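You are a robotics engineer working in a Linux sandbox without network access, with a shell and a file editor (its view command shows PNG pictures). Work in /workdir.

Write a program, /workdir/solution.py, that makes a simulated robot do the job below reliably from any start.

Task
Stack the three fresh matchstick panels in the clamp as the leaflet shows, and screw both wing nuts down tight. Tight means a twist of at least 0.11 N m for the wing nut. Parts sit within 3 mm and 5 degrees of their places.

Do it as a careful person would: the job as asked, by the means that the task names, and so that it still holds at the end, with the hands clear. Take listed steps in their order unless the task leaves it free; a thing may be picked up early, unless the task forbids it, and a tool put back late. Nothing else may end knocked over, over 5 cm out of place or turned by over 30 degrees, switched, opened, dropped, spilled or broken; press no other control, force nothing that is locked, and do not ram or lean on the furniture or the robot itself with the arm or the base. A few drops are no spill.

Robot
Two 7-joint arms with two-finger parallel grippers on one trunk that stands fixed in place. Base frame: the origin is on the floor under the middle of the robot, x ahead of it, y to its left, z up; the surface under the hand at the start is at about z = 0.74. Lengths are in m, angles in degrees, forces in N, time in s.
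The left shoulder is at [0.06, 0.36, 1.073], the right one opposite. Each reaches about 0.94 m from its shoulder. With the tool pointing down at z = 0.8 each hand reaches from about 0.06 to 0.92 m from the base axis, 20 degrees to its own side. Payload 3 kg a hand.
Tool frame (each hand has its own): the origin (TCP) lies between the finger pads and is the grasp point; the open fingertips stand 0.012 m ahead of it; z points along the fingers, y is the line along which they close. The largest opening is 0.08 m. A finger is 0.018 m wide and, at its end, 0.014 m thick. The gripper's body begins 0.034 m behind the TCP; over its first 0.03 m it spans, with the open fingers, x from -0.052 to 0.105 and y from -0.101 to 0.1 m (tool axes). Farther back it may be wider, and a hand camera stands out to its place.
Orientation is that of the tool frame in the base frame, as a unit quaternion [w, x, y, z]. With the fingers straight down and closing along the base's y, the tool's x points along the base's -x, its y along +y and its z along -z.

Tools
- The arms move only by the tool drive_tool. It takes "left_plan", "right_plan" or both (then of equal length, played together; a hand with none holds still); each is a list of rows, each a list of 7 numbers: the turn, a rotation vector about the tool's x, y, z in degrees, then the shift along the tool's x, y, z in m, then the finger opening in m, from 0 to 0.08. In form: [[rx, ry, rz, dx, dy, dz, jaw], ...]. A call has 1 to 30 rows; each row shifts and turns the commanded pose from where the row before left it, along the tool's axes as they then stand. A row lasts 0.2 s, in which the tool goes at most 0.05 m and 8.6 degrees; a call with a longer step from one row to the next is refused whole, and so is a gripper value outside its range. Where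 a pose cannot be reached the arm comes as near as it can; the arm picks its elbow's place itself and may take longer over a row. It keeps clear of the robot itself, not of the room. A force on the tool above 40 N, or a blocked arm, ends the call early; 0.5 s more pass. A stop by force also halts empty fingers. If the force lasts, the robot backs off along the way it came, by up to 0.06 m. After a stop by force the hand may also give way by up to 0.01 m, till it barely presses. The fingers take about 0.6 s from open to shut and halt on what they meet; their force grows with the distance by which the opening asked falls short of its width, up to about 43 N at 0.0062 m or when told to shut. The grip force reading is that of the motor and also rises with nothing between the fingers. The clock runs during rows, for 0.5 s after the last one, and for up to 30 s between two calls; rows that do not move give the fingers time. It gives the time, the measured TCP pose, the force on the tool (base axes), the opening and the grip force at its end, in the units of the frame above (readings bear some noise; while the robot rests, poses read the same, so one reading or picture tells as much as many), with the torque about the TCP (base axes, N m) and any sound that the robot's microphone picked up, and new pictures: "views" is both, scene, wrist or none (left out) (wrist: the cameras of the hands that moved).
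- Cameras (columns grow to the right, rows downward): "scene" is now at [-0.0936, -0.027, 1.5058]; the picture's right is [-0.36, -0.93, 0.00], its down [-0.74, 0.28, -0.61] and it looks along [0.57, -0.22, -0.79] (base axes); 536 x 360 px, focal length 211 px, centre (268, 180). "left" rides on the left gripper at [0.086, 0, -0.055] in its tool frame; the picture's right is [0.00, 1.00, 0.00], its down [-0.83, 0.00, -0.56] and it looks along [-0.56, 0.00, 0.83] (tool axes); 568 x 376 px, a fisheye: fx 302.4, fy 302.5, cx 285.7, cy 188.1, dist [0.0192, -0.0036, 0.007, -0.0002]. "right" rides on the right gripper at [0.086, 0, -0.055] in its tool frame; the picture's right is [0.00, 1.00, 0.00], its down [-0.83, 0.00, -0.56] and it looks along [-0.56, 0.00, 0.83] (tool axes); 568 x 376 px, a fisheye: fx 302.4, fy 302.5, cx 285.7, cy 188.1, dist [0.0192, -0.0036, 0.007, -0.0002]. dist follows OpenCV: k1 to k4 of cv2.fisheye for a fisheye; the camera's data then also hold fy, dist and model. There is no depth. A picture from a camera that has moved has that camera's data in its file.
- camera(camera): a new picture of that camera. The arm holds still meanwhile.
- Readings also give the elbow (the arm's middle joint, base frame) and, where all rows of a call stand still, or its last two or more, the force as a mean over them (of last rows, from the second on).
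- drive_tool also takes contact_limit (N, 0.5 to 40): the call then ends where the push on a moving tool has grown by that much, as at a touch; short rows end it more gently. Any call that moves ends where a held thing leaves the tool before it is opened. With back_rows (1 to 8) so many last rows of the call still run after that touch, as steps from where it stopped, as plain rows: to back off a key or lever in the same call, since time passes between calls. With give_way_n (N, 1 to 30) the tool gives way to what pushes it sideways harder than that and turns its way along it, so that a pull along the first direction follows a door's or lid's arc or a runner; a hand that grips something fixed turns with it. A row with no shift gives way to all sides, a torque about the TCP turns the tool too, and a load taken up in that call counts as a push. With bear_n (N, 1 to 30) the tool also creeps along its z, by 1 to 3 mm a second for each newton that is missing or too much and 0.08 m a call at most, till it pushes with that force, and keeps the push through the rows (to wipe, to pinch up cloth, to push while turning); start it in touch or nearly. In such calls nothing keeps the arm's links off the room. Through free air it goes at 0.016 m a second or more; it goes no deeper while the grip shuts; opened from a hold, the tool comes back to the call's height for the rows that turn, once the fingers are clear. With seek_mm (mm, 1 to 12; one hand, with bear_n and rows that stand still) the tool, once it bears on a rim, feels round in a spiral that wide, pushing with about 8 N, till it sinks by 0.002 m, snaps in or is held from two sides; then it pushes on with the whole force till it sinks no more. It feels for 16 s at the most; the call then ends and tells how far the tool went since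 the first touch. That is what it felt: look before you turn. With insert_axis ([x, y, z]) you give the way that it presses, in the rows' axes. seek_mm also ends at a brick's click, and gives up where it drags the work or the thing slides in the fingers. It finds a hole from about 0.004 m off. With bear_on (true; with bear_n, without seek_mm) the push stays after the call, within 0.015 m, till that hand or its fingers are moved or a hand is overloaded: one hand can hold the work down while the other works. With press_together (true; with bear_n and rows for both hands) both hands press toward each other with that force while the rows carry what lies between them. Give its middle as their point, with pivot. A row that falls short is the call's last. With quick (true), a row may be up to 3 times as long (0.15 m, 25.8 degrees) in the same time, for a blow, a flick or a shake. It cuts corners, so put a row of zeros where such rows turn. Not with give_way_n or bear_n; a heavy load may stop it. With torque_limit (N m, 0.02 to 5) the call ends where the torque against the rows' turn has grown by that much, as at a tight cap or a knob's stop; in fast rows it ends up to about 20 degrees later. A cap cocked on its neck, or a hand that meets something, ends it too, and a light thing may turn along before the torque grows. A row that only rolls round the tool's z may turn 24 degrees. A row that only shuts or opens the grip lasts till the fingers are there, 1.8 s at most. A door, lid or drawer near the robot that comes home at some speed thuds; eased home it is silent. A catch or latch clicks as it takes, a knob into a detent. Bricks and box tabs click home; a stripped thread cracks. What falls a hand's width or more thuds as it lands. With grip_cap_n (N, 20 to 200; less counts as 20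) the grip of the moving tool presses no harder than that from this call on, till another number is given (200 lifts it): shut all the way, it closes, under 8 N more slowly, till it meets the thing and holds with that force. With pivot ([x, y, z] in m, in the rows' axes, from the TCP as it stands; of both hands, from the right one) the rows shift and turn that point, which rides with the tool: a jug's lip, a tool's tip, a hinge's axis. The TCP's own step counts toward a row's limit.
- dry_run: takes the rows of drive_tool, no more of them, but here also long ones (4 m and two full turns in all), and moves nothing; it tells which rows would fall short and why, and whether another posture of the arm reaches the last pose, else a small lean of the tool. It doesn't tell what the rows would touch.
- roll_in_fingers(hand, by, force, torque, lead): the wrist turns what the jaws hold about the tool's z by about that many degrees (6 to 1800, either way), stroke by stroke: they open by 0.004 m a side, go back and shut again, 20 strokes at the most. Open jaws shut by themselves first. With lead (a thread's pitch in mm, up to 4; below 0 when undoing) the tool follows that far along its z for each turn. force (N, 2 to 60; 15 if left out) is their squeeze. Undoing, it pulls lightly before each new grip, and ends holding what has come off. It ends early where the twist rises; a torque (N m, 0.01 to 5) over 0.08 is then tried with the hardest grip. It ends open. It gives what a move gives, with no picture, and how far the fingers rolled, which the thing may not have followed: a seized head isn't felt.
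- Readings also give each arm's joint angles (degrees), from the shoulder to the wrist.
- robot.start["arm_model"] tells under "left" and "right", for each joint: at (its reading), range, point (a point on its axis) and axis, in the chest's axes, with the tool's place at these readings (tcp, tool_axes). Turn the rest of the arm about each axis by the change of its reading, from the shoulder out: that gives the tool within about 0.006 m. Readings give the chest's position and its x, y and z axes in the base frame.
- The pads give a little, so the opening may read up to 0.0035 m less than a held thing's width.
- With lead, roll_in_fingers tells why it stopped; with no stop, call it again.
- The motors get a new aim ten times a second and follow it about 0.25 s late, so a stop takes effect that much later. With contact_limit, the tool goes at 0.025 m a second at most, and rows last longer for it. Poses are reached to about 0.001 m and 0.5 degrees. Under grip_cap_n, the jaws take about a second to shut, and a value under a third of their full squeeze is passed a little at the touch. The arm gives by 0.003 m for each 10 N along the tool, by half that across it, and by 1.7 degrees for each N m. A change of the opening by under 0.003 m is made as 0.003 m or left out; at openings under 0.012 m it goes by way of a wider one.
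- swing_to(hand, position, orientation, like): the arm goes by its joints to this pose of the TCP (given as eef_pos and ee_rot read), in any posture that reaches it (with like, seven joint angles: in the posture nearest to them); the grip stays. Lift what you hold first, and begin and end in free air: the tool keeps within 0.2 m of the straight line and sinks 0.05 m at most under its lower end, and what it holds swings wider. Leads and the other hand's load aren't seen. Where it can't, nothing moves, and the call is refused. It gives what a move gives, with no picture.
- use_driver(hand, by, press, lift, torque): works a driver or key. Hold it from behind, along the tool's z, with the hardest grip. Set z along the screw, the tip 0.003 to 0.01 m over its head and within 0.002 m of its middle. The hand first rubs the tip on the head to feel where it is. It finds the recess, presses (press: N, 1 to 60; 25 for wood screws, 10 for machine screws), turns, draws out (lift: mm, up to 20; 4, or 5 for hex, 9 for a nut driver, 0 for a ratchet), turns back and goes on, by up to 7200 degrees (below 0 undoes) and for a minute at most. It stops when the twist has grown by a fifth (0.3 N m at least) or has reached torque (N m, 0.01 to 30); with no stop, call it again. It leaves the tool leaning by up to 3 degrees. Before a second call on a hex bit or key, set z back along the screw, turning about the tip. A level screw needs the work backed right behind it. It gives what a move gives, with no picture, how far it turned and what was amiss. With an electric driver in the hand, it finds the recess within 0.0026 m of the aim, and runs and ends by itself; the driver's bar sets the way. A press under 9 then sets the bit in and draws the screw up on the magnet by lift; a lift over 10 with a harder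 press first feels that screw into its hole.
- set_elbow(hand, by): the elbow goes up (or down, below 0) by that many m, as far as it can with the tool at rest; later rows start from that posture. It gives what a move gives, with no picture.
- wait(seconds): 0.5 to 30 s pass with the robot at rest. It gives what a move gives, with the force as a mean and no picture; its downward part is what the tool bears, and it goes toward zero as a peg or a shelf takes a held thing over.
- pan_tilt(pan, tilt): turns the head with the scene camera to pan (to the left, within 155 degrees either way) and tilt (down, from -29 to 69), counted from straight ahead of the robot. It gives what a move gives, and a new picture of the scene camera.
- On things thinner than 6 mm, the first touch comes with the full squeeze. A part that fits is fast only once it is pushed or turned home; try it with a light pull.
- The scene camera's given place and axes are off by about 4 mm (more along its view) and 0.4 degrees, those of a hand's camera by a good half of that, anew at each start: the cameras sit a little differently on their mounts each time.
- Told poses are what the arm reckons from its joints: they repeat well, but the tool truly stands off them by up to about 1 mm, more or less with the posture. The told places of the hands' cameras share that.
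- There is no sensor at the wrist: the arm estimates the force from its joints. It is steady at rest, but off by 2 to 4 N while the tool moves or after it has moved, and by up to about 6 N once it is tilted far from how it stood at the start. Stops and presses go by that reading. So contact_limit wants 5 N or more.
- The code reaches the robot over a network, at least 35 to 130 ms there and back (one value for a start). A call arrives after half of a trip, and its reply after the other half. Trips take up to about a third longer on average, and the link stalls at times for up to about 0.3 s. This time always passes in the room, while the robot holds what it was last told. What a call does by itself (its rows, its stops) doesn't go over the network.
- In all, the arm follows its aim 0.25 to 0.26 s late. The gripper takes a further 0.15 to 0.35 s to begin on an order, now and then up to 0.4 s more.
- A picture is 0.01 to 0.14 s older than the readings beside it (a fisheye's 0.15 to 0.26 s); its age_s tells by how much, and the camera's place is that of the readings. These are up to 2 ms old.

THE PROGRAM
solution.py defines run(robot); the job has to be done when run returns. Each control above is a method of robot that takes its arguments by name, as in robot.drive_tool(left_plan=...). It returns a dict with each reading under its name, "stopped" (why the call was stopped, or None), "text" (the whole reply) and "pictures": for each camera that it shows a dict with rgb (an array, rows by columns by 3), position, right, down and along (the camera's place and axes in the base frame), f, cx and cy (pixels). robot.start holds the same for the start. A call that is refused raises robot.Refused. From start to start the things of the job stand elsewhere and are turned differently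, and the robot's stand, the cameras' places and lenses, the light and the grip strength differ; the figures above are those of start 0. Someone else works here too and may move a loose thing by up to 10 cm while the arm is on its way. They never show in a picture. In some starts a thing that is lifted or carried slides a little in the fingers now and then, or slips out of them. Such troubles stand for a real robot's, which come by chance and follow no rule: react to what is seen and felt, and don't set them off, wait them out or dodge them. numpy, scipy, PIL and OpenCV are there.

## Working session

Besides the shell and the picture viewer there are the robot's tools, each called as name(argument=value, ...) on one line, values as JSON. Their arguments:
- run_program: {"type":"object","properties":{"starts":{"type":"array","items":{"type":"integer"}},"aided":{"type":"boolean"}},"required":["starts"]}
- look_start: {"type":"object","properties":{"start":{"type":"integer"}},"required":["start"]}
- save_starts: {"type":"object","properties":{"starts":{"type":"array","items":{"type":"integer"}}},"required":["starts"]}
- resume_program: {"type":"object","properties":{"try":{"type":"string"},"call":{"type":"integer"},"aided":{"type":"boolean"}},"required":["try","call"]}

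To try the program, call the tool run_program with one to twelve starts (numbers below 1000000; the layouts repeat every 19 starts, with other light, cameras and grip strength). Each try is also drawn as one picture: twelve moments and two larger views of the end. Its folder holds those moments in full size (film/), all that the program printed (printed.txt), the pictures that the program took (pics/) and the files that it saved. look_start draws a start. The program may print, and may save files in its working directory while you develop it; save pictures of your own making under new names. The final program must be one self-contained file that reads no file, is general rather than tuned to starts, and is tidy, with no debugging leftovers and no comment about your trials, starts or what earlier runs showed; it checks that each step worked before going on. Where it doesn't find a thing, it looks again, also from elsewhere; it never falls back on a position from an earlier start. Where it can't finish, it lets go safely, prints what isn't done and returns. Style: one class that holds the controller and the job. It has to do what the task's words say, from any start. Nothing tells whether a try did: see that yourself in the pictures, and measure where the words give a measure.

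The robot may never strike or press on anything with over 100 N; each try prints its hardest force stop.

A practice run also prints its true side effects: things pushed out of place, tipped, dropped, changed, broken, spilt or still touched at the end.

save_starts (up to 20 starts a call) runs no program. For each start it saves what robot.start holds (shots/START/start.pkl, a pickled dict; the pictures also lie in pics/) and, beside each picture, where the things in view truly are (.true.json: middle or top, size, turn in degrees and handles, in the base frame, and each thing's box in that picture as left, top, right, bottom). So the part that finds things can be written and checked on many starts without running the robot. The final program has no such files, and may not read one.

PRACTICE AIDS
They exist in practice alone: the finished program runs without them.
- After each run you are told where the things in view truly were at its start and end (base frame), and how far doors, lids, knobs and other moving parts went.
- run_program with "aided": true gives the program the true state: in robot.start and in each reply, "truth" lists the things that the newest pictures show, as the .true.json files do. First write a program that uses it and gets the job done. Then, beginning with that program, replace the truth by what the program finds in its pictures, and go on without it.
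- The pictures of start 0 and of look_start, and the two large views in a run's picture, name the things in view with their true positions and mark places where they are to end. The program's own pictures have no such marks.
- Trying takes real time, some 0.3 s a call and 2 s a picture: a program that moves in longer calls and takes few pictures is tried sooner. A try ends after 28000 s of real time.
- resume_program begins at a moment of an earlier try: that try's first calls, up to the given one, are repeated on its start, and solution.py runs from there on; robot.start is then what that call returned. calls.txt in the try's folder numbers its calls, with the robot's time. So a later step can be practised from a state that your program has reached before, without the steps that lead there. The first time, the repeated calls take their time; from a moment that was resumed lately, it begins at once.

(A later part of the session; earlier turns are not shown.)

```bash
cd /workdir && cat src/30_find.py
```

```text
    # ---------------------------------------------------------------- finding things

    def chart(self, views, level, middle, half, feature, hiders=()):
        """A feature of the pictures laid out on a level plane; returns the grid, the values and what was seen."""
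        x, y = (np.arange(m - h, m + h, CELL) for m, h in zip(middle, half))
        grid = np.stack([*np.meshgrid(x, y, indexing="ij"), np.full((len(x), len(y)), level)], axis=2)
        total, weights = np.zeros(grid.shape[:2]), np.zeros(grid.shape[:2])
        for view in views:
            away = grid - view.told[:3, 3]
            weight = self.in_sight(view, grid.reshape(-1, 3), hiders).reshape(grid.shape[:2])
            weight = weight * (away[..., 2] / np.linalg.norm(away, axis=2)) ** 6
            total += weight * self.sample(feature(view.image), self.project(view, grid))
            weights += weight
        return grid, total / (weights + 1e-9), weights > 0.004

    @staticmethod
    def patch_mean(values, seen, yaw, inner, outer):
        """Round each cell, the mean over a turned rectangle without an inner one, and how much of it was seen."""
        side = np.arange(-(np.hypot(*outer) // (2 * CELL)) - 1, np.hypot(*outer) // (2 * CELL) + 2) * CELL
        x, y = np.meshgrid(side, side, indexing="ij")
        cos, sin = np.cos(np.radians(yaw)), np.sin(np.radians(yaw))
        along, across = 2 * np.abs(x * cos + y * sin), 2 * np.abs(y * cos - x * sin)
        patch = (along <= outer[0]) & (across <= outer[1]) & ~((along < inner[0]) & (across < inner[1]))
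        total, share = (cv2.filter2D(layer.astype(np.float32), -1, (patch / patch.sum()).astype(np.float32),
                                     borderType=cv2.BORDER_CONSTANT) for layer in (values * seen, seen))
        return total / np.maximum(share, 0.5), share

    def candidates(self, kind, views, middle, half, hiders, count, floor=MAT):
        """Rough poses of things of a kind that lie at about the level of a floor, the likeliest first."""
        size = np.full(2, 0.018) if kind in ROUND else np.array(SIZE[kind][:2]) + 0.014 * (kind == "bed")
        level = floor + (0.005 * (floor > MAT) if kind in ROUND else 0.014)
        grid, like, seen = self.chart(views, level, middle, half, lambda im: self.likeness(im, COLOUR[kind]), hiders)
        if kind == "nut":
            like = cv2.morphologyEx(like, cv2.MORPH_CLOSE, np.ones((5, 5), np.uint8))
        yaws = np.arange(0, 180, 6) if kind not in ROUND else [0]
        scores = []
        for yaw in yaws:
            inside = self.patch_mean(like, seen, yaw, (0, 0), size)[0]
            if kind in ROUND:
                around = self.patch_mean(like, seen, yaw, size + 0.022, size + 0.036)[0]
            else:
                ends = self.patch_mean(like, seen, yaw, size + 0.008, size + (0.03, 0))[0]
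                sides = self.patch_mean(like, seen, yaw, size + 0.008, size + (0, 0.03))[0]
                around = np.maximum(ends, sides) * 0.6 + (ends + sides) * 0.2
            scores.append(inside - around)
        best, turn = np.max(scores, axis=0), np.argmax(scores, axis=0)
        best[~self.on_work_area(grid, 0.0 if kind == "bed" else 0.08)] = 0
        found = []
        while len(found) < count and best.max() > 0.15:
            cell = np.unravel_index(best.argmax(), best.shape)
            pose = self.pose((*grid[cell][:2], floor + SIZE[kind][2] / 2), z=yaws[turn[cell]])
            found.append((best[cell], pose))
            best[(np.abs(self.apply(np.linalg.inv(pose), grid)[..., :2]) < size * 0.5 + 0.012).all(axis=2)] = 0
        return found

    def on_work_area(self, points, margin):
        """Whether points lie over the board, within a margin round it, or between it and the leaflet."""
        x, y, _ = np.moveaxis(self.apply(np.linalg.inv(self.board), points), -1, 0)
        return (np.abs(x) < BOARD[0] / 2 + margin) & (-BOARD[1] / 2 - margin < y) & (y < BOARD[1] / 2 + 2 * margin)

    def inset(self, pose):
        """How far a place lies within the board's edges."""
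        return (np.array(BOARD) / 2 - np.abs(self.apply(np.linalg.inv(self.board), pose[:3, 3])[:2])).min()

    def over_bed(self, pose):
        return bool((np.abs(self.apply(np.linalg.inv(self.bed.pose), pose[:3, 3])[:2]) < (0.1, 0.053)).all())

    def find_leaflet(self, views):
        """The middle of the leaflet's foot, from the nearest long dark line behind the board."""
        def line(image):
            light = image.min(axis=2)
            filled = cv2.morphologyEx(light, cv2.MORPH_CLOSE, np.ones((7, 7), np.uint8))
            return np.clip((filled - light) / filled.clip(0.1) / 0.2, 0, 1) * (filled > 1.1)

        grid, lines, seen = self.chart(views, TABLE, self.board[:2, 3] + (0.25, 0), (0.2, 0.45), line)
        lines *= self.apply(np.linalg.inv(self.board), grid)[..., 1] > BOARD[1] / 2 + 0.006
        yaws = np.arange(-30, 31)
        scores = np.array([self.patch_mean(lines, seen, yaw, (0, 0), (0.005, LEAFLET[1]))[0] for yaw in yaws])
        k, *cell = np.unravel_index((scores - 2 * grid[..., 0]).argmax(), scores.shape)
        on_line = np.abs((grid - grid[tuple(cell)]) @ self.pose(z=yaws[k])[:3, 0]) < 0.004
        return self.pose(grid[on_line][scores[k][on_line].argmax()], z=yaws[k])

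    def find_board(self, views):
        """The pose of the green board; its y points away from the robot."""
        grid, like, seen = self.chart(views, MAT, (0.55, -0.1), (0.35, 0.75), lambda im: self.likeness(im, "mat"))
        _, labels, stats, _ = cv2.connectedComponentsWithStats(((like > 0.5) & seen).astype(np.uint8))
        self.expect(len(stats) > 1, "the board wasn't seen")
        cells = grid[labels == 1 + stats[1:, cv2.CC_STAT_AREA].argmax()][:, :2]
        middle, (length, width), yaw = cv2.minAreaRect(cells.astype(np.float32))
        return self.pose((*middle, MAT), z=(yaw + 90 * (length < width)) % 180 - 180)

    def close_up(self, kind, place, view, hiders):
        """The part of a picture round a place: the blob of a round part's colour, and its edges by direction."""
        middle, eye = self.project(view, place), self.camera(view)[:3, 3]
        reach = int(0.04 * view.lens["f"] / np.linalg.norm(place - eye))
        corner = np.round(middle).astype(int) - reach
        pixels = corner + np.stack(np.meshgrid(*[np.arange(2 * reach + 1)] * 2), axis=2)
        steps = np.linalg.pinv((self.project(view, place + 1e-3 * np.eye(3)) - middle).T / 1e-3)
        points = place + (pixels - middle) @ steps.T
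        seen = self.in_sight(view, points.reshape(-1, 3), hiders).reshape(pixels.shape[:2])
        image = self.sample(view.image, pixels)
        like = self.likeness(image, COLOUR[kind]) * seen
        count, labels = cv2.connectedComponents(cv2.dilate((like > 0.4).astype(np.uint8), np.ones((3, 3))))
        if count < 2:
            return None
        near = like * np.exp(-(np.linalg.norm(pixels - middle, axis=2) / (0.35 * reach)) ** 2)
        blob = like * (labels == 1 + np.bincount(labels.ravel(), near.ravel())[1:].argmax())
        if kind == "nut":
            like = np.maximum(like, 0.6 * (image[..., 0] > 1.8) * cv2.dilate(blob, np.ones((9, 9))))
        down, right = np.gradient(image, axis=(0, 1)) / (image.mean(axis=2, keepdims=True) + 0.3)
        edges = np.zeros((2, 16, *like.shape), np.float32)
        for k, (cos, sin, _) in enumerate(self.rod(1, [0], sides=16)):
            slope = np.linalg.norm(right * cos + down * sin, axis=2) - np.linalg.norm(down * cos - right * sin, axis=2)
            slope = np.sqrt(np.clip(slope / 0.12, 0, 1))
            inside, outside = (self.sample(like, pixels - corner + side * np.array([cos, sin])) for side in (-2, 2))
            edges[:, k] = slope * np.maximum(inside, outside) * 0.7, slope * inside * (1 - 0.6 * outside)
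        return SimpleNamespace(view=view, corner=corner, seen=seen, blob=blob, edges=edges, eye=eye, steps=steps,
                               middle=(points * blob[..., None]).sum(axis=(0, 1)) / blob.sum())

    def blob_score(self, kind, pose, crop):
        """How well a thing's filled outline covers the blob of its colour, and nothing else."""
        drawn = np.zeros(crop.blob.shape, np.uint8)
        for solid in self.models[kind].solids:
            pixels = (self.project(crop.view, self.apply(pose, solid)) - crop.corner) * 8
            cv2.fillConvexPoly(drawn, cv2.convexHull(pixels.astype(np.int32)), 1, shift=3)
        common = (drawn * crop.blob).sum()
        return common / ((drawn * crop.seen).sum() + crop.blob.sum() - common + 1)

    def edge_score(self, kind, pose, crop, hiders, play):
        """How well a thing's edges lie on those of a picture if it may shift by a share of the crop, and that shift."""
        edges = self.visible_edges(crop.view, kind, pose, hiders)
        way = np.round(np.arctan2(edges.normal[:, 1], edges.normal[:, 0]) * 8 / np.pi).astype(int) % 16
        most = round(play * len(crop.blob) / 2)
        shifts = 2 * np.mgrid[-most:most + 1, -most:most + 1].reshape(2, -1).T
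        at = (np.round(edges.pixels - crop.corner).astype(int) + shifts[:, None]).clip(0, len(crop.blob) - 1)
        scores = crop.edges[edges.outline.astype(int), way, at[..., 1], at[..., 0]].sum(axis=1) / (len(way) + 15)
        return scores.max(), crop.steps @ shifts[scores.argmax()]

    def orient(self, kind, place, views, hiders=()):
        """The pose of a collar or nut that lies near a place, any way up; None if nothing of its colour is there."""
        crops = [self.close_up(kind, place, view, hiders) for view in views
                 if self.in_sight(view, place[None], hiders)[0]]
        crops = [crop for crop in crops if crop]
        if not crops:
            return None
        middle = self.crossing(crops, [crop.middle for crop in crops], place)
        ranked = []
        for turn in self.lies[kind]:
            pose = self.pose(middle) @ turn
            scores, shifts = zip(*[self.edge_score(kind, pose, crop, hiders, 0.09) for crop in crops])
            ranked.append((np.mean(scores), pose, shifts))
        ranked.sort(key=lambda entry: -entry[0])
        fits = []
        for _, pose, shifts in ranked[:8]:
            pose = self.moved(pose, self.crossing(crops, middle + shifts, middle) - middle)
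            pose, _ = self.fit(kind, pose, [crop.view for crop in crops], [0.004] * 3 + [10] * 3, (5, 3, 2, 2), hiders)
            fits.append(pose)
        return max(fits, key=lambda pose: sum(self.edge_score(kind, pose, crop, hiders, 0)[0]
                                              + self.blob_score(kind, pose, crop) / 2 for crop in crops))

    @staticmethod
    def crossing(crops, points, guess):
        """Where the lines from the cameras through some points meet; a guess of the height breaks ties."""
        rays = [point - crop.eye for crop, point in zip(crops, points)]
        across = [np.eye(3) - np.outer(ray, ray) / (ray @ ray) for ray in rays] + [np.diag((0, 0, 0.02))]
        return np.linalg.solve(sum(across), sum(matrix @ point for matrix, point in zip(across, [*points, guess])))

    def ways_to_lie(self, kind):
        """Turns that cover the ways a round part can lie, with the middle of its outline at the origin."""
        spins = range(0, 180, 20) if kind == "nut" else [0]
        turns = [self.pose(z=yaw) for yaw in (range(0, 180, 12) if kind == "nut" else [0])]
        for lean in (25, 55, 90, 125, 155) if kind == "nut" else (25, 55, 90):
            for heading in np.arange(0, 360, 20 / np.sin(np.radians(lean))):
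                turns += [self.pose(x=lean, z=heading) @ self.pose(z=spin) for spin in spins]
        return [turn @ self.pose((0, 0, 0.0025 * (kind == "nut"))) for turn in turns]

    def measure(self, kind, guess, views, hiders):
        """The pose of a loose part that lies near a rough pose, and the share of its edges that the views confirm.

        A pose that rests on something flat is preferred, and a level one most.
        """
        if kind in ROUND:
            guess = self.orient(kind, guess[:3, 3], views, hiders)
            if guess is None:
                return None, 0.0
        spread, reaches = ((0.001,) * 3 + (2,) * 3, (3, 2)) if kind in ROUND else ((0.008,) * 3 + (2, 6, 4), (12, 8, 5, 3, 2))
        free, share = self.fit(kind, guess, views, spread, reaches, hiders, guess[:3, :3])
        if kind != "nut" and free[2, 2] < 0:
            free = free @ self.pose(x=180)
        inside = self.inset(free)
        floors = [TABLE] * int(inside < SIZE[kind][0] / 2) + [MAT] * int(inside > -0.01) + [RISER] * (kind in SLABS)
        floors += [BED, BEAM_TOP] * (kind in ROUND and self.over_bed(free))
        starts = [(free, 2, 0.2)] + [(self.pose(free[:3, 3], z=self.yaw(free)), 0, 0.3)] * int(self.tilt(free) < 30)
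        options = [(share, free, share)]
        for floor, (start, tilt, bonus) in itertools.product(floors, starts):
            drop = floor - self.apply(start, self.models[kind].points)[:, 2].min()
            if abs(drop) < 0.013:
                pose, share = self.fit(kind, self.moved(start, (0, 0, drop)), views, (0.004, 0.004, 0, tilt, tilt, 3),
                                       (6, 4, 3, 2), hiders)
                options.append((share + bonus - 0.2 * (drop / 0.008) ** 2, pose, share))
        _, pose, share = max(options, key=lambda option: option[0])
        return self.heads_up(pose, views) if kind == "panel" else pose, share

    def heads_up(self, pose, views):
        """A panel's pose, turned so that its y points to the red heads."""
        redness = []
        for side in (-1, 1):
            points = self.apply(pose, self.box(np.linspace(-0.055, 0.055, 23), [side * 0.018], [0.00375]))
            colours = np.vstack([self.sample(view.image, self.project(view, points)[None])[0][self.in_sight(view, points)]
                                 for view in views]).sum(axis=0)
            redness.append(colours[0] / (colours[1] + 1e-9))
        return pose if redness[1] > redness[0] else pose @ self.pose(z=180)

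    def evidence(self, kind, view, known):
        """By pixel: what speaks for a slab that lies low (below zero, against it), for a panel's heads,
        what counts at all, and what speaks for a slab that lies above all known things.

        Known things may hide a slab or look like it. A panel is yellower than the bed, or darker if it's on edge.
        """
        like = self.likeness(view.image, COLOUR[kind])
        light = view.image.mean(axis=2)
        hue = view.image @ (-1, 2, -1) / (light + 0.08)
        heads = like * np.clip((-hue - 0.02) / 0.1, 0, 1)
        owner = np.zeros(like.shape, np.uint8)
        for k, thing in enumerate([self.bed, *known], 1):
            points = self.models[thing.kind].points
            points = points[points[:, 2] <= 0] * (1.1, 1.2, 1) if thing is self.bed else points * 1.05
            pixels = self.project(view, self.apply(thing.pose, points))
            cv2.fillConvexPoly(owner, cv2.convexHull(pixels.astype(np.int32)), k)
        wood = (owner == 1) & (like > 0.9)
        if kind == "panel" and wood.any():
            yellower = np.clip((cv2.blur(hue, (3, 3)) - np.percentile(hue[wood], 40) - 0.015) / 0.025, 0, 1)
            darker = np.clip((0.7 - light / np.median(light[wood])) / 0.15, 0, 0.8)
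            like = np.where(owner == 1, np.maximum(like * np.maximum(yellower, darker), heads), like)
        layers = np.dstack([np.where(owner > 1, like, 1.5 * like - 0.5), heads, np.ones_like(like), 1.5 * like - 0.5])
        layers[np.isin(owner, [k for k, thing in enumerate(known, 2) if thing.kind == kind])] = (0, 0, 1, 0)
        layers[round(FINGER_ROW * len(layers)):] = 0
        return cv2.GaussianBlur(layers.astype(np.float32), (0, 0), 0.7)

    def judge(self, kind, views, known):
        """A function that scores poses of a slab: they should cover its colour, stand out, have room and rest."""
        x, y, z = np.array(SIZE[kind]) / 2 - 0.0015
        inner = self.box(np.linspace(-x, x, 7), (-y, 0, y), (-z, z))
        outer = np.array([(-x / 2, -1), (-x / 2, 1), (x / 2, -1), (x / 2, 1), (-x - 0.014, 0), (x + 0.014, 0)])
        heads = (inner[:, 1] > 0) & (kind == "panel")
        layers = [self.evidence(kind, view, known) for view in views]
        reliefs = self.relief(0, self.stack), self.relief(0.008, known)
        top = max([BED] + [thing.pose[2, 3] + SIZE[thing.kind][2] / 2 for thing in self.stack])

        def scores(poses):
            turns, places = poses[:, :3, :3], poses[:, :3, 3]
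            points = inner @ turns.transpose(0, 2, 1) + places[:, None]
            total, seen = 0.0, 0.2
            for view, layer in zip(views, layers):
                away = places - view.told[:3, 3]
                across = np.cross(turns[..., 0], away)
                across /= np.linalg.norm(across, axis=1, keepdims=True)
                half = np.abs(across[:, None] @ turns)[:, 0] @ (0, y, z)
                ring = outer @ np.stack([turns[..., 0], across * (half[:, None] + 0.009)], axis=1) + places[:, None]
                within, around = (self.sample(layer, self.project(view, at)) for at in (points, ring))
                body = np.where(points[..., 2] > top, within[..., 3], within[..., 0])
                cover = np.where(heads, within[..., 1], body).mean(axis=1)
                weight = (0.3 / np.linalg.norm(away, axis=1)) ** 4
                total += weight * (cover - around[..., 0].clip(0).mean(axis=1)) * np.sqrt(half / y)
                seen += weight * within[..., 2].mean(axis=1)
            room, gap = (self.above(heights, points.reshape(-1, 3)).reshape(len(poses), -1) for heights in reliefs)
            afloat = np.maximum(*(gap[:, side * inner[:, 0] < 0.001].min(axis=1) for side in (-1, 1)))
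            return total / seen - (-room / 0.008).clip(0, 1).mean(axis=1) - (10 * (afloat - 0.015)).clip(0)

        return scores

    def breed(self, scores, place):
        """The pose near a place that scores best, bred from random ones."""
        poses = np.tile(self.pose(place), (4000, 1, 1))
        poses[:, :3, 3] += self.chance.normal(0, (0.025, 0.025, 0.015), (len(poses), 3))
        angles = self.chance.uniform(-1, 1, (len(poses), 3)) * (180, 35, 180)
        poses[:, :3, :3] = Rotation.from_euler("xyz", angles, degrees=True).as_matrix()
        for spread in np.geomspace(1, 0.04, 28):
            poses = poses[np.argsort(-scores(poses))[:round(10 + 100 * spread)].repeat(10)]
            noise = self.chance.normal(0, spread, (len(poses), 6)) * (self.chance.random((len(poses), 6)) < 0.6)
            noise[::10] = 0
            steps = np.tile(np.eye(4), (len(poses), 1, 1))
            steps[:, :3, 3] = noise[:, :3] * (0.02, 0.01, 0.01)
            steps[:, :3, :3] = Rotation.from_rotvec(noise[:, 3:] * (0.5, 0.2, 0.2)).as_matrix()
            poses = poses @ steps
        return poses[0]

    def search(self, kind, places, views, known):
        """The pose of a slab that lies anyhow near one of some places; None if there is none."""
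        scores = self.judge(kind, views, known)
        poses = np.array([self.breed(scores, place) for place in places])
        marks = scores(poses) * self.on_work_area(poses[:, :3, 3], 0.08)
        poses, marks = poses[np.argsort(-marks)], -np.sort(-marks)
        if marks.max() < 0.2:
            return None
        fits = [self.fit(kind, self.moved(pose @ self.pose(x=roll), (0, 0, rise)), self.nearest(views, pose, 5),
                         (0.003,) * 3 + (4, 3, 3), (5, 3, 2, 2), self.hiders([self.bed, *self.stack]), pose[:3, :3])
                for pose in poses[marks > 0.85 * marks.max()][:4] for roll in (0, -15, 15, -35, 35) for rise in (0, -0.005)]
        pose = max(fits, key=lambda fit: fit[1] + scores(fit[0][None])[0])[0]
        return pose if pose[2, 2] > 0 else pose @ self.pose(y=180)

    def nearest(self, views, pose, count):
        """The nearest ones of the views in which a place isn't hidden by the stack."""
        views = sorted(views, key=lambda view: (not self.in_sight(view, pose[None, :3, 3], self.hiders(self.stack))[0],
                                                np.linalg.norm((view.told - pose)[:3, 3])))
        return views[:count]
```

```bash
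cd /workdir && cat src/40_move.py src/50_world.py
```

```text
    # ---------------------------------------------------------------- moving

    @staticmethod
    def expect(condition, trouble):
        if not condition:
            raise InterruptedError(trouble)

    def tool(self, hand):
        w, x, y, z = self.state[hand + "_ee_rot"]
        pose = self.pose(self.state[hand + "_eef_pos"])
        pose[:3, :3] = Rotation.from_quat([x, y, z, w]).as_matrix()
        return pose

    def width(self, hand):
        return self.state[hand + "_gripper_width"]

    def play(self, hand, rows, **options):
        """Run rows of (turn, shift) and tell whether they ran to their end. What is held must stay held."""
        for first in range(0, len(rows), 30):
            plan = [[*map(float, row), self.jaw[hand]] for row in rows[first:first + 30]]
            self.state = self.robot.drive_tool(**{hand + "_plan": plan}, **options)
            stopped = self.state["stopped"] or ""
            if self.held and self.held.hand == hand:
                self.expect(self.width(hand) > 0.6 * self.held.width and "left the tool" not in stopped,
                            f"the {self.held.kind} slipped in the fingers")
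            if stopped:
                return False
        return True

    def rows(self, hand, poses, step=0.04, turn=8.0):
        """Rows that lead from the tool's pose through some poses."""
        rows, now = [], self.tool(hand)
        for pose in poses:
            shift, spin = self.gap(now, pose)
            count = int(max(np.linalg.norm(shift) / step, np.linalg.norm(spin) / turn)) + 1
            for _ in range(count):
                rows.append([*(spin @ now[:3, :3] / count), *(shift @ now[:3, :3] / count)])
                now = self.moved(now, shift / count, spin / count)
        return rows

    def set_jaw(self, hand, opening, **options):
        self.jaw[hand] = float(min(opening, 0.08))
        self.play(hand, [[0] * 6], **options)

    def twist(self, hand, pose):
        """How far a tool pose is turned about the vertical from the middle of the wrist's range."""
        _, _, z, w = Rotation.from_matrix((pose @ DOWN)[:3, :3]).as_quat()
        x, y, _ = pose[:3, 3] - SHOULDER[hand]
        return (np.degrees(2 * np.arctan2(z, w) - np.arctan2(y, x)) + 45 * SIDE[hand] + 180) % 360 - 180

    def twisted(self, hand, pose, twist):
        """A tool pose turned about the vertical till it has a given twist."""
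        return self.moved(pose, turn=(0, 0, twist - self.twist(hand, pose)))

    @staticmethod
    def stretch(hand, pose):
        """How far the wrist would be beyond an easy reach of the shoulder."""
        x, y, z = (pose[:3, 3] - SHOULDER[hand]) @ pose[:3, :3]
        return np.hypot(np.hypot(x, y) - 0.088, z - 0.207) - 0.705

    def in_reach(self, hand, pose):
        return self.stretch(hand, pose) <= 0 and abs(self.twist(hand, pose)) <= TWIST_RANGE

    def relief(self, margin, things=None):
        """The height map of the scenery and some things, all of them grown sideways by a margin.

        What lies beyond the work area, or hasn't been seen yet, counts as standing high.
        """
        things = self.stack + self.loose if things is None else things
        heights = np.full(MAP_SHAPE, TABLE + (0.11 if self.scenery else LEAFLET[2]), np.float32)
        solids = [self.apply(thing.pose, solid) for thing in self.scenery + things
                  for solid in self.models[thing.kind].solids]
        for corners in sorted(solids, key=lambda corners: corners[:, 2].max()):
            cells = np.round((corners[:, 1::-1] - MAP_CORNER[::-1]) / MAP_CELL * 16).astype(np.int32)
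            cv2.fillConvexPoly(heights, cv2.convexHull(cells), corners[:, 2].max(), shift=4)
        side = 2 * round(margin / MAP_CELL) + 1
        return cv2.dilate(heights, cv2.getStructuringElement(cv2.MORPH_ELLIPSE, (side, side)))

    @staticmethod
    def above(heights, points):
        """How far each point lies above a height map."""
        cells = np.round((points[:, :2] - MAP_CORNER) / MAP_CELL).astype(int).clip(0, np.array(MAP_SHAPE) - 1)
        return points[:, 2] - heights[cells[:, 0], cells[:, 1]]

    def room(self, heights, tool, opening, held=None):
        """How far a hand, with what it holds, stays above a height map."""
        finger = self.finger + (0, opening / 2, 0)
        points = [self.body, finger, finger * (1, -1, 1)]
        if held:
            points.append(self.apply(held.pose, self.models[held.kind].points))
        return self.above(heights, self.apply(tool, np.vstack(points))).min()

    def route(self, hand, goal):
        """Poses that lead from the tool's pose to a goal, or as low over it as is safe. Parts are carried low."""
        start, heights = self.tool(hand), self.relief(0.02)
        first, last = self.twist(hand, start), self.twist(hand, goal)
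        shift, lean = self.gap(self.twisted(hand, start, 0), self.twisted(hand, goal, 0))
        count = min(int(max(np.linalg.norm(shift) / 0.03, abs(last - first) / 15, np.linalg.norm(lean) / 15)) + 1, 24)
        held = self.held if self.held and self.held.hand == hand else None
        poses, levels = [], []
        for share in np.linspace(0, 1, count + 1):
            pose = self.moved(self.twisted(hand, start, 0), share * shift, share * lean)
            poses.append(self.twisted(hand, pose, first + share * (last - first)))
            levels.append(pose[2, 3] + 0.03 - self.room(heights, poses[-1], self.width(hand), held))
        for k, pose in enumerate(poses):
            pose[2, 3] = max(min(start[2, 3], goal[2, 3]) if held else pose[2, 3], *levels[max(k - 2, 0):k + 3])
        return poses + [self.moved(goal, (0, 0, max(levels[-1] - goal[2, 3], 0)))]

    def can_reach(self, hand, goal):
        """Whether the arm can follow the route to a goal, and go down to it, once the other has made way."""
        self.park(OTHER[hand])
        plan = [[*map(float, row), self.jaw[hand]] for row in self.rows(hand, self.route(hand, goal) + [goal], 1, 179)]
        return "every row is in reach" in self.robot.dry_run(**{hand + "_plan": plan})["text"]

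    def travel(self, hand, goal):
        """Bring a hand to a goal, or over it if that lies low; the other hand makes way first."""
        self.park(OTHER[hand])
        self.expect(self.play(hand, self.rows(hand, self.route(hand, goal))), "the arm met something on its way")
        self.raise_elbow(hand)

    def raise_elbow(self, hand):
        """Bring an elbow that has come to lean sideways back over the line from the shoulder to the hand."""
        x, y, _ = self.tool(hand)[:3, 3] - SHOULDER[hand]
        for _ in range(4):
            if abs((self.state[hand + "_elbow"] - SHOULDER[hand]) @ (-y, x, 0)) > 0.08 * np.hypot(x, y):
                self.state = self.robot.set_elbow(hand=hand, by=0.2)

    def park(self, hand):
        """Bring a hand out of the way, with its arm in a plain posture."""
        goal = self.twisted(hand, self.pose(PARK[hand]) @ DOWN, 0)
        if np.linalg.norm(self.tool(hand)[:3, 3] - goal[:3, 3]) > 0.03:
            if self.play(hand, self.rows(hand, self.route(hand, goal))):
                x, y, z, w = Rotation.from_matrix(goal[:3, :3]).as_quat()
                self.state = self.robot.swing_to(hand=hand, position=list(PARK[hand]), orientation=[w, x, y, z],
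                                                 like=PARK_JOINTS)

    def settle(self, hand, goal, tolerance=0.0005):
        """Correct the tool's pose till the ends of a slab in it would be that near to their places."""
        for _ in range(7):
            if tolerance < 0.001:
                self.rest()
            now = self.tool(hand)
            shift, turn = self.gap(now, goal)
            if np.hypot(*shift[:2]) + np.radians(abs(turn[2])) * STUD_X < tolerance and abs(shift[2]) < 0.002:
                break
            self.play(hand, self.rows(hand, [self.moved(now, 0.8 * shift, 0.8 * turn)]))

    def lower(self, hand, goal):
        """Go straight down to a goal, gently, and tell how far over it a touch stopped the tool."""
        self.settle(hand, self.moved(goal, (0, 0, self.tool(hand)[2, 3] - goal[2, 3])), 0.002)
        return self.sink(hand, goal[2, 3])

    def sink(self, hand, level):
        """Go to a level, very gently at first and at last, and tell how far over it a touch stopped the tool."""
        now, rows = self.tool(hand), []
        whole = level - now[2, 3]
        first, last = np.clip(whole / 2, -0.006, 0), np.clip(whole / 2, -0.005, 0)
        for way, step in ((first, 0.002), (whole - first - last, 0.005), (last, 0.0013)):
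            rows += self.rows(hand, [self.moved(now, (0, 0, way))], step) if way else []
        self.play(hand, rows, contact_limit=8)
        return self.tool(hand)[2, 3] - level

    def rise(self, hand, height):
        self.play(hand, self.rows(hand, [self.moved(self.tool(hand), (0, 0, height))], 0.015))

    def rest(self):
        """Let the arms come to rest, since they trail their aim and a picture is older than its readings."""
        self.state = self.robot.wait(seconds=0.5)

    def look(self, hand):
        self.rest()
        picture = self.robot.camera(camera=hand)["pictures"][hand]
        return self.make_view(hand, picture, self.tool(hand), self.width(hand))

    def look_from(self, hand, pose):
        """A picture from a tool pose, or from as near to it as the arm reaches."""
        while self.stretch(hand, pose) > 0:
            pose = self.moved(pose, 0.01 * (SHOULDER[hand] - pose[:3, 3]) * (1, 1, 0))
        self.travel(hand, self.twisted(hand, pose, np.clip(self.twist(hand, pose), -TWIST_RANGE, TWIST_RANGE)))
        return self.look(hand)

    # ---------------------------------------------------------------- knowing where things are

    def hiders(self, things, margin=0.0):
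        return [(thing.pose, self.models[thing.kind].cover - (0, 0, 0, margin)) for thing in things]

    def survey(self):
        """Look over the whole work area, each time from other places, and list the parts that are still loose."""
        shift = np.array([(0, 0), (0.05, 0.06), (-0.04, -0.06)][self.surveys % 3])
        self.surveys += 1
        views = []
        for hand, x, y in (("left", 0.45, 0.18), ("left", 0.65, 0.18), ("right", 0.45, -0.12), ("right", 0.65, -0.12),
                           ("right", 0.65, -0.42), ("right", 0.45, -0.42)):
            if self.jaw[hand] < 0.08:
                self.set_jaw(hand, 0.08)
            views.append(self.look_from(hand, self.pose((*(shift + (x, y)), 1.045), y=24) @ DOWN))
        if self.bed:
            over = self.pose((*self.bed.pose[:2, 3], 0.97)) @ DOWN
            views += [self.look_from("right", self.twisted("right", over, twist) @ self.pose((0.06, 0, 0)))
                      for twist in (-130, -70, 0, 70, 130)]
        else:
            self.find_clamp(views)
        self.take_stock(views)

    def find_clamp(self, views):
        """Find the board, the leaflet and the bed, and learn from the bed how the hand cameras sit."""
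        self.board = self.find_board(views)
        self.leaflet = self.thing("leaflet", self.find_leaflet(views))
        found = self.candidates("bed", views, self.board[:2, 3], (0.2, 0.45), self.hiders([self.leaflet]), 1)
        self.expect(found and found[0][0] > 0.5, "the clamp's bed wasn't seen")
        bed = self.thing("bed", self.pose((*found[0][1][:2, 3], BED), z=self.yaw(found[0][1]) % 180 - 180))
        board = self.thing("board", self.board)
        self.scenery = [self.thing("table", self.board), board, self.leaflet, bed]
        for hand in ("right", "left"):
            seen = [view for view in views if view.hand == hand]
            for twist in (-90, 0, 90):
                over = self.twisted(hand, self.pose((*bed.pose[:2, 3], 0.91)) @ DOWN, twist * -SIDE[hand])
                seen.append(self.look_from(hand, over @ self.pose((0.02, 0, 0))))
            bed.pose, share = self.fit("bed", bed.pose, seen, (0.005, 0.005, 0.0003, 0, 0, 3), (14, 8, 5, 3, 2, 2),
                                       calibrate=True)
            self.expect(share > 0.3, "the clamp's bed couldn't be measured")
        self.board = board.pose = self.fit("board", self.board, views, (0.004, 0.004, 0, 0, 0, 1),
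                                           hiders=self.hiders([self.leaflet, bed]))[0]
        self.bed = bed

    def take_stock(self, views):
        """List the loose parts: of each kind the best fitting ones, as many as the stack still needs."""
        self.loose = []
        for kind in ("beam", "caul", "panel", "nut", "collar"):
            needed = ORDER[len(self.stack):].count(kind)
            poses = self.sightings(kind, views, needed + 4) if needed else []
            for pose in poses:
                others = [thing for thing in self.stack + self.loose if thing.kind == kind]
                if needed and all(np.linalg.norm((thing.pose - pose)[:3, 3]) > 0.015 for thing in others):
                    if kind in ROUND or self.lies_flat(kind, pose, views):
                        self.loose.append(self.thing(kind, pose))
                        self.note_risers(self.loose[-1])
                        needed -= 1
            places = [*self.apply(self.bed.pose, self.box([0], (-0.08, -0.04, 0, 0.04, 0.08), [0.025])),
                      *[pose[:3, 3] for pose in poses]]
            for _ in range(needed * (kind in SLABS)):
                pose = self.search(kind, places, views, self.stack + self.loose)
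                self.loose += [] if pose is None else [self.thing(kind, pose, askew=True)]

    def sightings(self, kind, views, count):
        """Poses at which a part of a kind may lie, the likeliest first. A small one may have fallen on the clamp."""
        known = [self.leaflet, self.bed, *self.stack, *self.loose]
        hiders = self.hiders(known, 0.004)
        rough = self.candidates(kind, views, self.board[:2, 3] + (0.03, 0), (0.3, 0.55), hiders, count)
        for floor in (BED, BEAM_TOP, BED + STUD_TOP) if kind in ROUND and self.surveys > 1 else ():
            found = self.candidates(kind, views, self.bed.pose[:2, 3], (0.13, 0.13), hiders, 3, floor)
            rough += [(likely, guess) for likely, guess in found if self.over_bed(guess)]
        found = []
        for likely, guess in rough:
            pose, share = self.measure(kind, guess, self.nearest(views, guess, 3), self.hiders(known))
            if share > 0.25 or kind in SLABS:
                found.append((share + likely, pose))
        return [pose for _, pose in sorted(found, key=lambda entry: -entry[0])]

    def lies_flat(self, kind, pose, views):
        """Whether the views bear out that a slab lies at a pose, level or with an end over the board's edge."""
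        return (self.tilt(pose) < 10 and abs(pose[2, 1]) < 0.06 and pose[2, 3] < RISER + SIZE[kind][2] / 2 + 0.003
                and self.judge(kind, views, self.stack + self.loose)(pose[None])[0] > 0.3)

    def note_risers(self, slab):
        """Where a panel or caul lies level at the risers' height beside the bed, a pair of them is under it."""
        pose = self.pose((*slab.pose[:2, 3], RISER), z=self.yaw(slab.pose))
        raised = abs(slab.pose[2, 3] - SIZE[slab.kind][2] / 2 - RISER) < 0.004 and not slab.askew
        raised &= abs(self.apply(np.linalg.inv(self.bed.pose), pose[:3, 3])[0]) > 0.18
        known = [thing.pose for thing in self.scenery if thing.kind == "risers"]
        if slab.kind in ("panel", "caul") and raised and all(np.linalg.norm((at - pose)[:3, 3]) > 0.04 for at in known):
            self.scenery.append(self.thing("risers", pose))

    def look_over(self, hand, place):
        """Two pictures from close over a place; steeper ones if it lies behind the stack."""
        if self.jaw[hand] < 0.08:
            self.set_jaw(hand, 0.08)
        x, y, z = self.apply(np.linalg.inv(self.bed.pose), place)
        ahead, lean = (0.06, 24) if abs(x) < 0.11 and 0.02 < y < 0.09 and z < 0.04 and self.stack else (-0.005, 0)
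        sides = sorted((-0.07, 0.07), key=lambda side: abs(place[1] + side - self.tool(hand)[1, 3]))
        return [self.look_from(hand, self.pose(place + (ahead, side, 0.135), y=lean) @ DOWN) for side in sides]

    def examine(self, hand, thing):
        """Measure a loose part from close by."""
        place, kind = thing.pose[:3, 3], thing.kind
        views = self.look_over(hand, place)
        others = [other for other in self.stack + self.loose if other is not thing]
        if thing.askew:
            pose, _ = self.fit(kind, thing.pose, views, (0.001,) * 3 + (1,) * 3, (4, 2, 2), self.hiders(others))
            there = self.judge(kind, views, others)(pose[None])[0] > 0.1
        else:
            pose, share = self.measure(kind, thing.pose, views, self.hiders([self.bed, *others]))
            there = share > 0.35 and np.linalg.norm(pose[:3, 3] - place) < 0.03
        self.expect(there, f"the {kind} isn't where it was")
        thing.pose = pose
        self.note_risers(thing)

    def fit_held(self, view):
        """The pose of the held part, which may have slid or tipped in the fingers, and the share of edges that agree."""
        held, axes = self.held, view.tool[:3, :3]
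        spread = (0.003, 0.001, 0.002, 1.5, 4, 1) if held.kind in SLABS else (0.003, 0.001, 0.0007, 1, 5, 8)
        tips = [self.pose((0, 0, z), y=y) for y in (0, -12, 12, -25, 25) for z in (0, -0.005, 0.005)]
        slides = [self.pose((x, 0, 0)) for x in np.arange(-0.0175, 0.02, 0.005)]
        rolls = [self.pose(x=x) for x in (-7, 7) if held.kind in SLABS]
        best, most = self.fit(held.kind, view.tool @ held.pose, [view], spread, (4, 3, 2, 2), axes=axes)
        lead = 0.07 * (held.kind in SLABS)
        for moves in (tips, slides, tips[:3] + rolls):
            now = np.linalg.inv(view.tool) @ best
            lean = self.pose(y=np.degrees(np.arctan2(now[0, 2], now[2, 2]))) @ DOWN
            for move in moves:
                guess = view.tool @ lean @ move @ np.linalg.inv(lean) @ now
                pose, share = self.fit(held.kind, guess, [view], spread, (14, 8, 5, 3, 2, 2), axes=axes)
                share -= 20 * abs((pose - view.tool @ held.pose)[:3, 3] @ axes[:, 2]) * (held.kind in ROUND)
                if share > most + max(lead, 0.02):
                    best, most, lead = pose, share, 0
        return best, most

    def measure_held(self, view):
        pose, share = self.fit_held(view)
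        self.expect(share > 0.25, f"the {self.held.kind} can't be made out in the fingers")
        self.held.pose = np.linalg.inv(view.tool) @ pose
        view.hiders += self.hiders([self.thing(self.held.kind, pose)])

    def view_bed(self):
        """Measure the held part and the bed in the same two pictures, so that the camera's errors cancel.

        Both pictures show both studs. A slab hides too much of the bed for its edges to be told from the cleats'.
        """
        hand = self.held.hand
        over = self.bed.pose @ self.pose((0, 0, 0.135), z=90 - 90 * SIDE[hand]) @ DOWN
        poses = sorted((over @ self.pose((-0.008, side, 0)) for side in (-0.083, 0.083)),
                       key=lambda pose: np.linalg.norm((pose - self.tool(hand))[:2, 3]))
        views = []
        for pose in poses:
            views.append(self.look_from(hand, pose))
            self.measure_held(views[-1])
        pose, share = self.fit("studs" if self.held.kind in SLABS else "bed", self.bed.pose, views,
                               (0.002, 0.002, 0.001, 0, 0, 1), hiders=self.hiders(self.stack))
        self.expect(share > 0.25, "the clamp's bed isn't where it was")
        shift, turn = self.gap(self.bed.pose, pose)
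        for thing in [self.bed, *self.stack]:
            thing.pose = self.moved(thing.pose, shift * (1, 1, 0), turn)
```

```bash
cd /workdir && cat src/60_grip.py
```

```text
    # ---------------------------------------------------------------- picking up and putting down

    def handles(self, thing):
        """Where a part can be gripped: the tool's axes at the middle of the grip, in the part's frame.

        depth is how far the fingertips go below that middle, play how much higher they may stay.
        """
        def handle(cost, at, spin, width, depth, play, roll=0):
            pose = self.pose(x=roll) @ self.pose(z=spin) @ self.pose(at) @ DOWN
            return SimpleNamespace(cost=cost, pose=pose, width=width, depth=depth, play=play)

        length, width, height = SIZE[thing.kind]
        if thing.kind in SLABS:
            ways = [(0, width, height / 2 - 0.0015, height - 0.0045, 0)] * int(abs(thing.pose[2, 1]) < 0.77)
            ways += [(0.009, height, 0.003, 0.008, -90 * np.sign(thing.pose[2, 1]))] * int(abs(thing.pose[2, 1]) > 0.57)
            return [handle(abs(off - 0.012) / 0.012, (-off, 0, up), spin, *way)
                    for off in (0.012, 0.006, 0.022, -0.01, -0.03, 0.04, -0.05, 0.055, -0.07, 0.07)
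                    for up, *way in ways for spin in (0, 180) if abs(off) < length / 2 - 0.01]
        if thing.kind == "collar":
            return [handle(0, (0, 0, 0), spin, width, 0.003, 0.004) for spin in range(0, 360, 15)]
        return ([handle(abs(off) / 15, (0, 0, -0.005), spin + off, width, 0.003, 0.004)
                 for spin in (0, 180) for off in (0, -15, 15)]
                + [handle(1, (0, 0, 0.0065), spin, length, 0.006, 0.006) for spin in (90, 270)])

    def approaches(self, thing, handle):
        """Tool poses that close on a handle, square to it or not, with their costs and how they are pitched to it."""
        frame, slab = thing.pose @ handle.pose, thing.kind in SLABS
        x, y, z = frame[:3, 1]
        heading, slope = np.degrees(np.arctan2(-x, y)), np.degrees(np.arcsin(z))
        upright = np.linalg.inv(self.pose(x=slope, z=heading)) @ frame @ DOWN
        own = np.degrees(np.arctan2(upright[0, 2], upright[2, 2]))
        leans = {own, own / 2, 0} if slab else {own, 0, -15, 15, -25, 25, 40}
        rolls = {slope, 0, -10, 10} | ({-20, 20, -30, 30} if thing.askew else set())
        for lean, roll, aside in itertools.product(leans, rolls, (0,) if slab else (0, -0.003, 0.003, -0.006, 0.006)):
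            if abs(slope) > 32 + 30 * slab or abs(roll) > 20 + 15 * slab or abs(slope - roll) > 42 or abs(lean) > 45:
                continue
            tool = self.pose(frame[:3, 3], x=roll, z=heading) @ self.pose(y=lean) @ DOWN @ self.pose((aside, 0, -TIP))
            if lean == own and roll == slope:
                tool = tool @ self.pose((0, 0, handle.depth))
            else:
                tool[2, 3] -= handle.depth + handle.width / 2 * max(abs(z) - np.sin(np.radians(abs(roll))), 0)
            pitch = (lean - own + 180) % 360 - 180
            cost = (handle.cost + abs(roll - slope) / 8 + abs(roll) / 20 + abs(lean) / 20 + abs(aside) / 0.002
                    + min(abs(pitch), 45) / 10 + max(pitch - 85, -pitch - 55, 0) / 5)
            body = self.apply(np.linalg.inv(thing.pose) @ tool, self.body)
            if not (slab and (np.abs(body) < np.array(SIZE[thing.kind]) / 2 + 0.004).all(axis=1).any()):
                yield tool, cost, pitch

    def reliefs(self, things):
        """Height maps with the least margin that a hand needs, and with wider ones."""
        return [self.relief(margin, things) for margin in (0.002, 0.006, 0.012)]

    def grips(self, thing, maps):
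        """The ways to grip a loose part that keep the hand over the first of some height maps, with their costs."""
        for handle in self.handles(thing):
            for (tool, cost, pitch), spare in itertools.product(self.approaches(thing, handle), (0.022, 0.01)):
                opening = handle.width + spare
                rise = max(0.0005 - self.room(maps[0], tool, opening), 0)
                if rise <= handle.play:
                    pose = self.moved(tool, (0, 0, rise))
                    cramped = (spare < 0.02) + sum(self.room(wide, pose, opening) < 0 for wide in maps[1:])
                    yield SimpleNamespace(cost=cost + rise / 0.004 + 1.5 * cramped, pose=pose, opening=opening,
                                          handle=handle, pitch=pitch)

    def in_fingers(self, hand, thing, grip, tool):
        """How a part comes to sit in the fingers, which centre it, and square it unless they span a slab's width."""
        frame = np.linalg.inv(tool) @ thing.pose @ grip.handle.pose
        if thing.kind in ROUND or grip.handle.width < SIZE[thing.kind][1]:
            frame = self.pose(frame[:3, 3], y=-grip.pitch)
        pose = self.moved(frame, (0, -frame[1, 3], 0)) @ np.linalg.inv(grip.handle.pose)
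        return SimpleNamespace(kind=thing.kind, hand=hand, pose=pose, width=grip.handle.width, askew=thing.askew)

    def hand_for(self, thing):
        return "left" if thing.pose[1, 3] > 0.5 * self.bed.pose[1, 3] + 0.03 else "right"

    def choose_grip(self, thing, hand):
        """The best hand and grip for a part; one that also serves to put it on the stack is much preferred."""
        options = []
        heights = self.relief(0.002, self.stack)
        for grip in self.grips(thing, self.reliefs([other for other in self.stack + self.loose if other is not thing])):
            for user in SIDE:
                if self.in_reach(user, grip.pose):
                    cost = grip.cost + (user != hand) + abs(self.twist(user, grip.pose)) / 200
                    options.append([cost + self.chance.uniform(0, 0.7 * self.setbacks), user, grip])
        options.sort(key=lambda option: option[0])
        for option in options[:80]:
            _, user, grip = option
            place = self.place_for(self.in_fingers(user, thing, grip, grip.pose), heights)
            option[0] -= 6 + min(place.room, 0) / 0.003 if place else 0
        for _, user, grip in sorted(options, key=lambda option: option[0])[:12]:
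            if self.can_reach(user, grip.pose):
                return user, grip
        self.shove(thing)
        raise InterruptedError(f"there was no room to grip the {thing.kind}")

    def grip_cost(self, thing, maps):
        """The cost of the best grip on a part, 30 at the most."""
        return min([30] + [grip.cost for grip in self.grips(thing, maps) for hand in SIDE
                           if self.in_reach(hand, grip.pose)])

    def pusher(self, thing, frame, opening, way, maps):
        """The hand that can push a part farthest on a way along a frame's x, and its poses, the first one clear of it."""
        backs = []
        for pose in way[::-1]:
            x, y, z = self.apply(np.linalg.inv(frame) @ pose, self.models[thing.kind].points).T
            lane = np.abs(np.abs(y) - opening / 2) < 0.014
            backs.insert(0, x[lane].min())
        top, bottom, best = z[lane & (x < backs[0] + 0.012)].max(), frame[2, 3] + z.min(), (None, [])
        shifts = np.outer([0] + [back - backs[0] + 0.011 for back in backs[1:]], frame[:3, 0])
        for aside, lean, spin in itertools.product((0, -0.006, 0.006, -0.012, 0.012), (0, 6, -6, 12, -12, 20, -20, 30),
                                                   range(0, 360, 180 if opening else 90)):
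            tool = frame @ self.pose((backs[0] - 0.022, aside, top - 0.003), y=lean, z=spin) @ DOWN
            tool = tool @ self.pose((0, 0, -TIP))
            room = self.room(maps[0], tool, opening)
            tool[2, 3] -= np.clip(min(room, self.apply(tool, self.finger)[:, 2].min() - bottom) - 0.002, 0, 0.007)
            for hand in SIDE if room > 0.0005 and len(best[1]) < len(way) else ():
                poses = list(itertools.takewhile(
                    lambda pose: self.in_reach(hand, pose) and self.room(maps[1], pose, opening) > 0,
                    (self.moved(tool, shift) for shift in shifts)))
                best = (hand, poses) if len(poses) > len(best[1]) else best
        return best

    def strokes(self, thing, others):
        """The pushes on a part that there is room for; small parts on the way are pushed along.

        Open fingers on a slab's side also turn it square to them.
        """
        firm = [other for other in others if other.kind in SLABS or self.over_bed(other.pose)]
        flat, maps = self.relief(0, firm), (self.relief(0.002, [*others, thing]), self.relief(0.002, firm))
        ways = [(side, 0, 0) for side in range(0, 360, 180 if thing.kind in SLABS else 30)]
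        if thing.kind in SLABS:
            ways += [(side + turn, turn, 0.06) for side in (90, 270) for turn in (0, -12, 12, -24, 24)]

        def blocked(pose):
            return np.sum(self.above(flat, self.apply(pose, self.models[thing.kind].points)) < -0.003)

        most, least = blocked(thing.pose) + 3, min(self.inset(thing.pose) - 0.01, 0.01)
        for side, turn, opening in ways:
            frame = self.pose(thing.pose[:3, 3], z=side + self.yaw((thing if thing.kind in SLABS else self.bed).pose))
            way = list(itertools.takewhile(
                lambda pose: blocked(pose) < most and self.inset(pose) > least,
                (self.moved(thing.pose, 0.008 * k * frame[:3, 0], (0, 0, turn * min(k, 1))) for k in range(33))))
            hand, poses = self.pusher(thing, frame, opening, way, maps)
            for k in {min(k, len(poses) - 1) for k in (1, 2, 4, 6, 9, 13, 18, 24, 32) if len(poses) > 1}:
                yield SimpleNamespace(hand=hand, opening=opening, first=poses[0], last=poses[k], cost=2 + 0.16 * k,
                                      end=self.thing(thing.kind, way[k], thing.askew))

    def shove_plans(self, thing):
        """Ways to push a part, in one stroke or two, the ones first that leave it easiest to grip."""
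        others = [other for other in self.stack + self.loose if other is not thing]
        maps, plans, seen = self.reliefs(others), [], set()

        def rate(strokes):
            pose = strokes[-1].end.pose
            key = (*np.round(pose[:2, 3] / 0.012), round(self.yaw(pose) / 10))
            if key not in seen:
                seen.add(key)
                cost = self.grip_cost(strokes[-1].end, maps) + sum(stroke.cost for stroke in strokes)
                plans.append((cost + self.chance.uniform(0, self.setbacks), strokes))

        for stroke in self.strokes(thing, others):
            rate([stroke])
        for _, (first,) in sorted(plans, key=lambda plan: plan[0]):
            if not thing.askew and min(cost for cost, _ in plans) > 14 + self.setbacks and len(plans) < 600:
                for second in self.strokes(first.end, others):
                    rate([first, second])
        return [strokes for _, strokes in sorted(plans, key=lambda plan: plan[0])]

    def shove(self, thing):
        """Push a part that can't be gripped away from what it lies against, to where it can."""
        plans = (strokes for strokes in self.shove_plans(thing)[:12] if self.can_reach(strokes[0].hand, strokes[0].first))
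        for stroke in next(plans, []):
            hand = stroke.hand
            self.set_jaw(hand, stroke.opening, grip_cap_n=GRIP[0])
            self.travel(hand, stroke.first)
            self.expect(self.lower(hand, stroke.first) < 0.003, f"the hand met something beside the {thing.kind}")
            done = self.play(hand, self.rows(hand, [stroke.last], 0.005), contact_limit=10)
            back = (stroke.first - stroke.last)[:3, 3]
            self.play(hand, self.rows(hand, [self.moved(self.tool(hand), 0.008 * back / np.linalg.norm(back))]))
            self.expect(done, f"the {thing.kind} is stuck")
            thing.pose = stroke.end.pose

    def pick(self, thing):
        """Look at a part, grip it and lift it."""
        hand, kind = self.hand_for(thing), thing.kind
        self.examine(hand, thing)
        hand, grip = self.choose_grip(thing, hand)
        self.set_jaw(hand, grip.opening)
        self.travel(hand, self.moved(grip.pose, (0, 0, 0.05)))
        view = self.look(hand)
        if not thing.askew and self.in_sight(view, thing.pose[None, :3, 3], self.hiders(self.stack, 0.008))[0]:
            pose, share = self.fit(kind, thing.pose, [view], (0.003, 0.003, 0, 0, 0, 3),
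                                   hiders=self.hiders([self.bed, *self.stack]))
            self.expect(share > 0.25 and np.linalg.norm((pose - thing.pose)[:3, 3]) < 0.004, f"the {kind} has moved")
        self.expect(self.lower(hand, grip.pose) < 0.004, f"the hand met something on its way to the {kind}")
        held = self.in_fingers(hand, thing, grip, self.tool(hand))
        self.set_jaw(hand, 0, grip_cap_n=GRIP[kind in SLABS])
        error = self.width(hand) - held.width
        self.expect(self.width(hand) > EMPTY if thing.askew else -0.005 < error < 0.003, f"the fingers missed the {kind}")
        self.loose = [other for other in self.loose if other is not thing]
        self.held = held
        self.rise(hand, 0.02)

    def free_spots(self, held):
        """Tool poses that lay a held part on the board or on risers, as upright as can be and easy to take again.

        A slab that is held on its edge is leaned over, so that it falls flat. A round part that is too far
        over to be set upright is laid on its side.
        """
        slab = held.kind in SLABS
        x, y, z = held.pose[:3, 2]
        roll = 30 * (np.sign(y * z) or 1) * (slab and abs(y) > 0.7)
        pitch = np.degrees(np.arctan(held.pose[2, 0] / held.pose[0, 0]) if slab else np.arctan2(x, -z))
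        near, wide, flat = self.relief(0.004), self.relief(0.02 + 0.02 * bool(roll)), self.relief(0)
        points = self.models[held.kind].points
        spots = self.apply(self.board, self.box(np.arange(-0.38, 0.39, 0.02), np.arange(-0.12, 0.13, 0.02), [0]))
        local = np.abs(self.apply(np.linalg.inv(self.bed.pose), spots))
        spots = spots[np.hypot((local[:, 0] - STUD_X).clip(0), local[:, 1]) > 0.13]
        away = np.linalg.norm(spots - self.tool(held.hand)[:3, 3], axis=1)
        spots = spots[np.argsort(away + self.chance.uniform(0, 0.1 * self.setbacks, len(spots)))]
        places = list(itertools.product(spots, (0, 90, 270, 180) if slab else range(0, 360, 30)))
        if slab and abs(y) < 0.25:
            risers = [thing.pose[:3, 3] for thing in self.scenery if thing.kind == "risers"]
            places[:0] = itertools.product(risers, (0, 180))
        for share in (1, 0.8, 0.5):
            angle = share * np.clip(pitch, -30, 60)
            if not slab and abs(pitch - angle) > 45:
                angle = np.clip(pitch - 90 * np.sign(pitch), -30, 60)
            lean = self.pose(x=roll) @ self.pose(y=angle) @ DOWN
            for spot, turn in places:
                tool = self.pose(z=turn + self.yaw(self.bed.pose) - self.yaw(lean @ held.pose)) @ lean
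                part = self.apply(tool @ held.pose, points)
                shift = spot - (*part.mean(axis=0)[:2], part[:, 2].min())
                tool, floor = self.moved(tool, shift), (part + shift) * (1, 1, 0) + spot * (0, 0, 1)
                if self.above(wide, floor).min() < -0.001 or self.above(flat, floor).max() > spot[2] - MAT + 0.001:
                    continue
                drop = max(0.001 - self.room(near, tool, held.width + 0.014), 0)
                if drop < 0.008 and self.in_reach(held.hand, tool):
                    pose = self.pose(spot + (0, 0, SIZE[held.kind][2] / 2), z=self.yaw(tool @ held.pose))
                    yield self.moved(tool, (0, 0, drop or -0.002)), self.thing(held.kind, pose)

    def serves(self, thing):
        """Whether there is an easy grip on a part that takes it straight to the stack."""
        heights, maps = self.relief(0.002, self.stack), self.reliefs(self.stack + self.loose)
        return any(self.in_reach(hand, self.moved(grip.pose, (0.015, 0, 0)))
                   and self.place_for(self.in_fingers(hand, thing, grip, grip.pose), heights)
                   for grip in self.grips(thing, maps) if grip.cost < 2 for hand in SIDE)

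    def put_down(self):
        """Lay the held part on a free spot of the board, setting it upright if it lay on its side."""
        held, hand = self.held, self.held.hand
        spots = list(itertools.islice(self.free_spots(held), 100))
        for tool, thing in itertools.chain((spot for spot in spots if self.serves(spot[1])), spots):
            if self.can_reach(hand, tool):
                self.travel(hand, tool)
                self.lower(hand, tool)
                self.release(0.014)
                return self.loose.append(thing)
        raise RuntimeError(f"there is no room to put the {held.kind} down")

    def release(self, spare=0.011):
        hand, width, self.held = self.held.hand, self.held.width, None
        self.set_jaw(hand, width + spare)
        self.rise(hand, 0.03)
```

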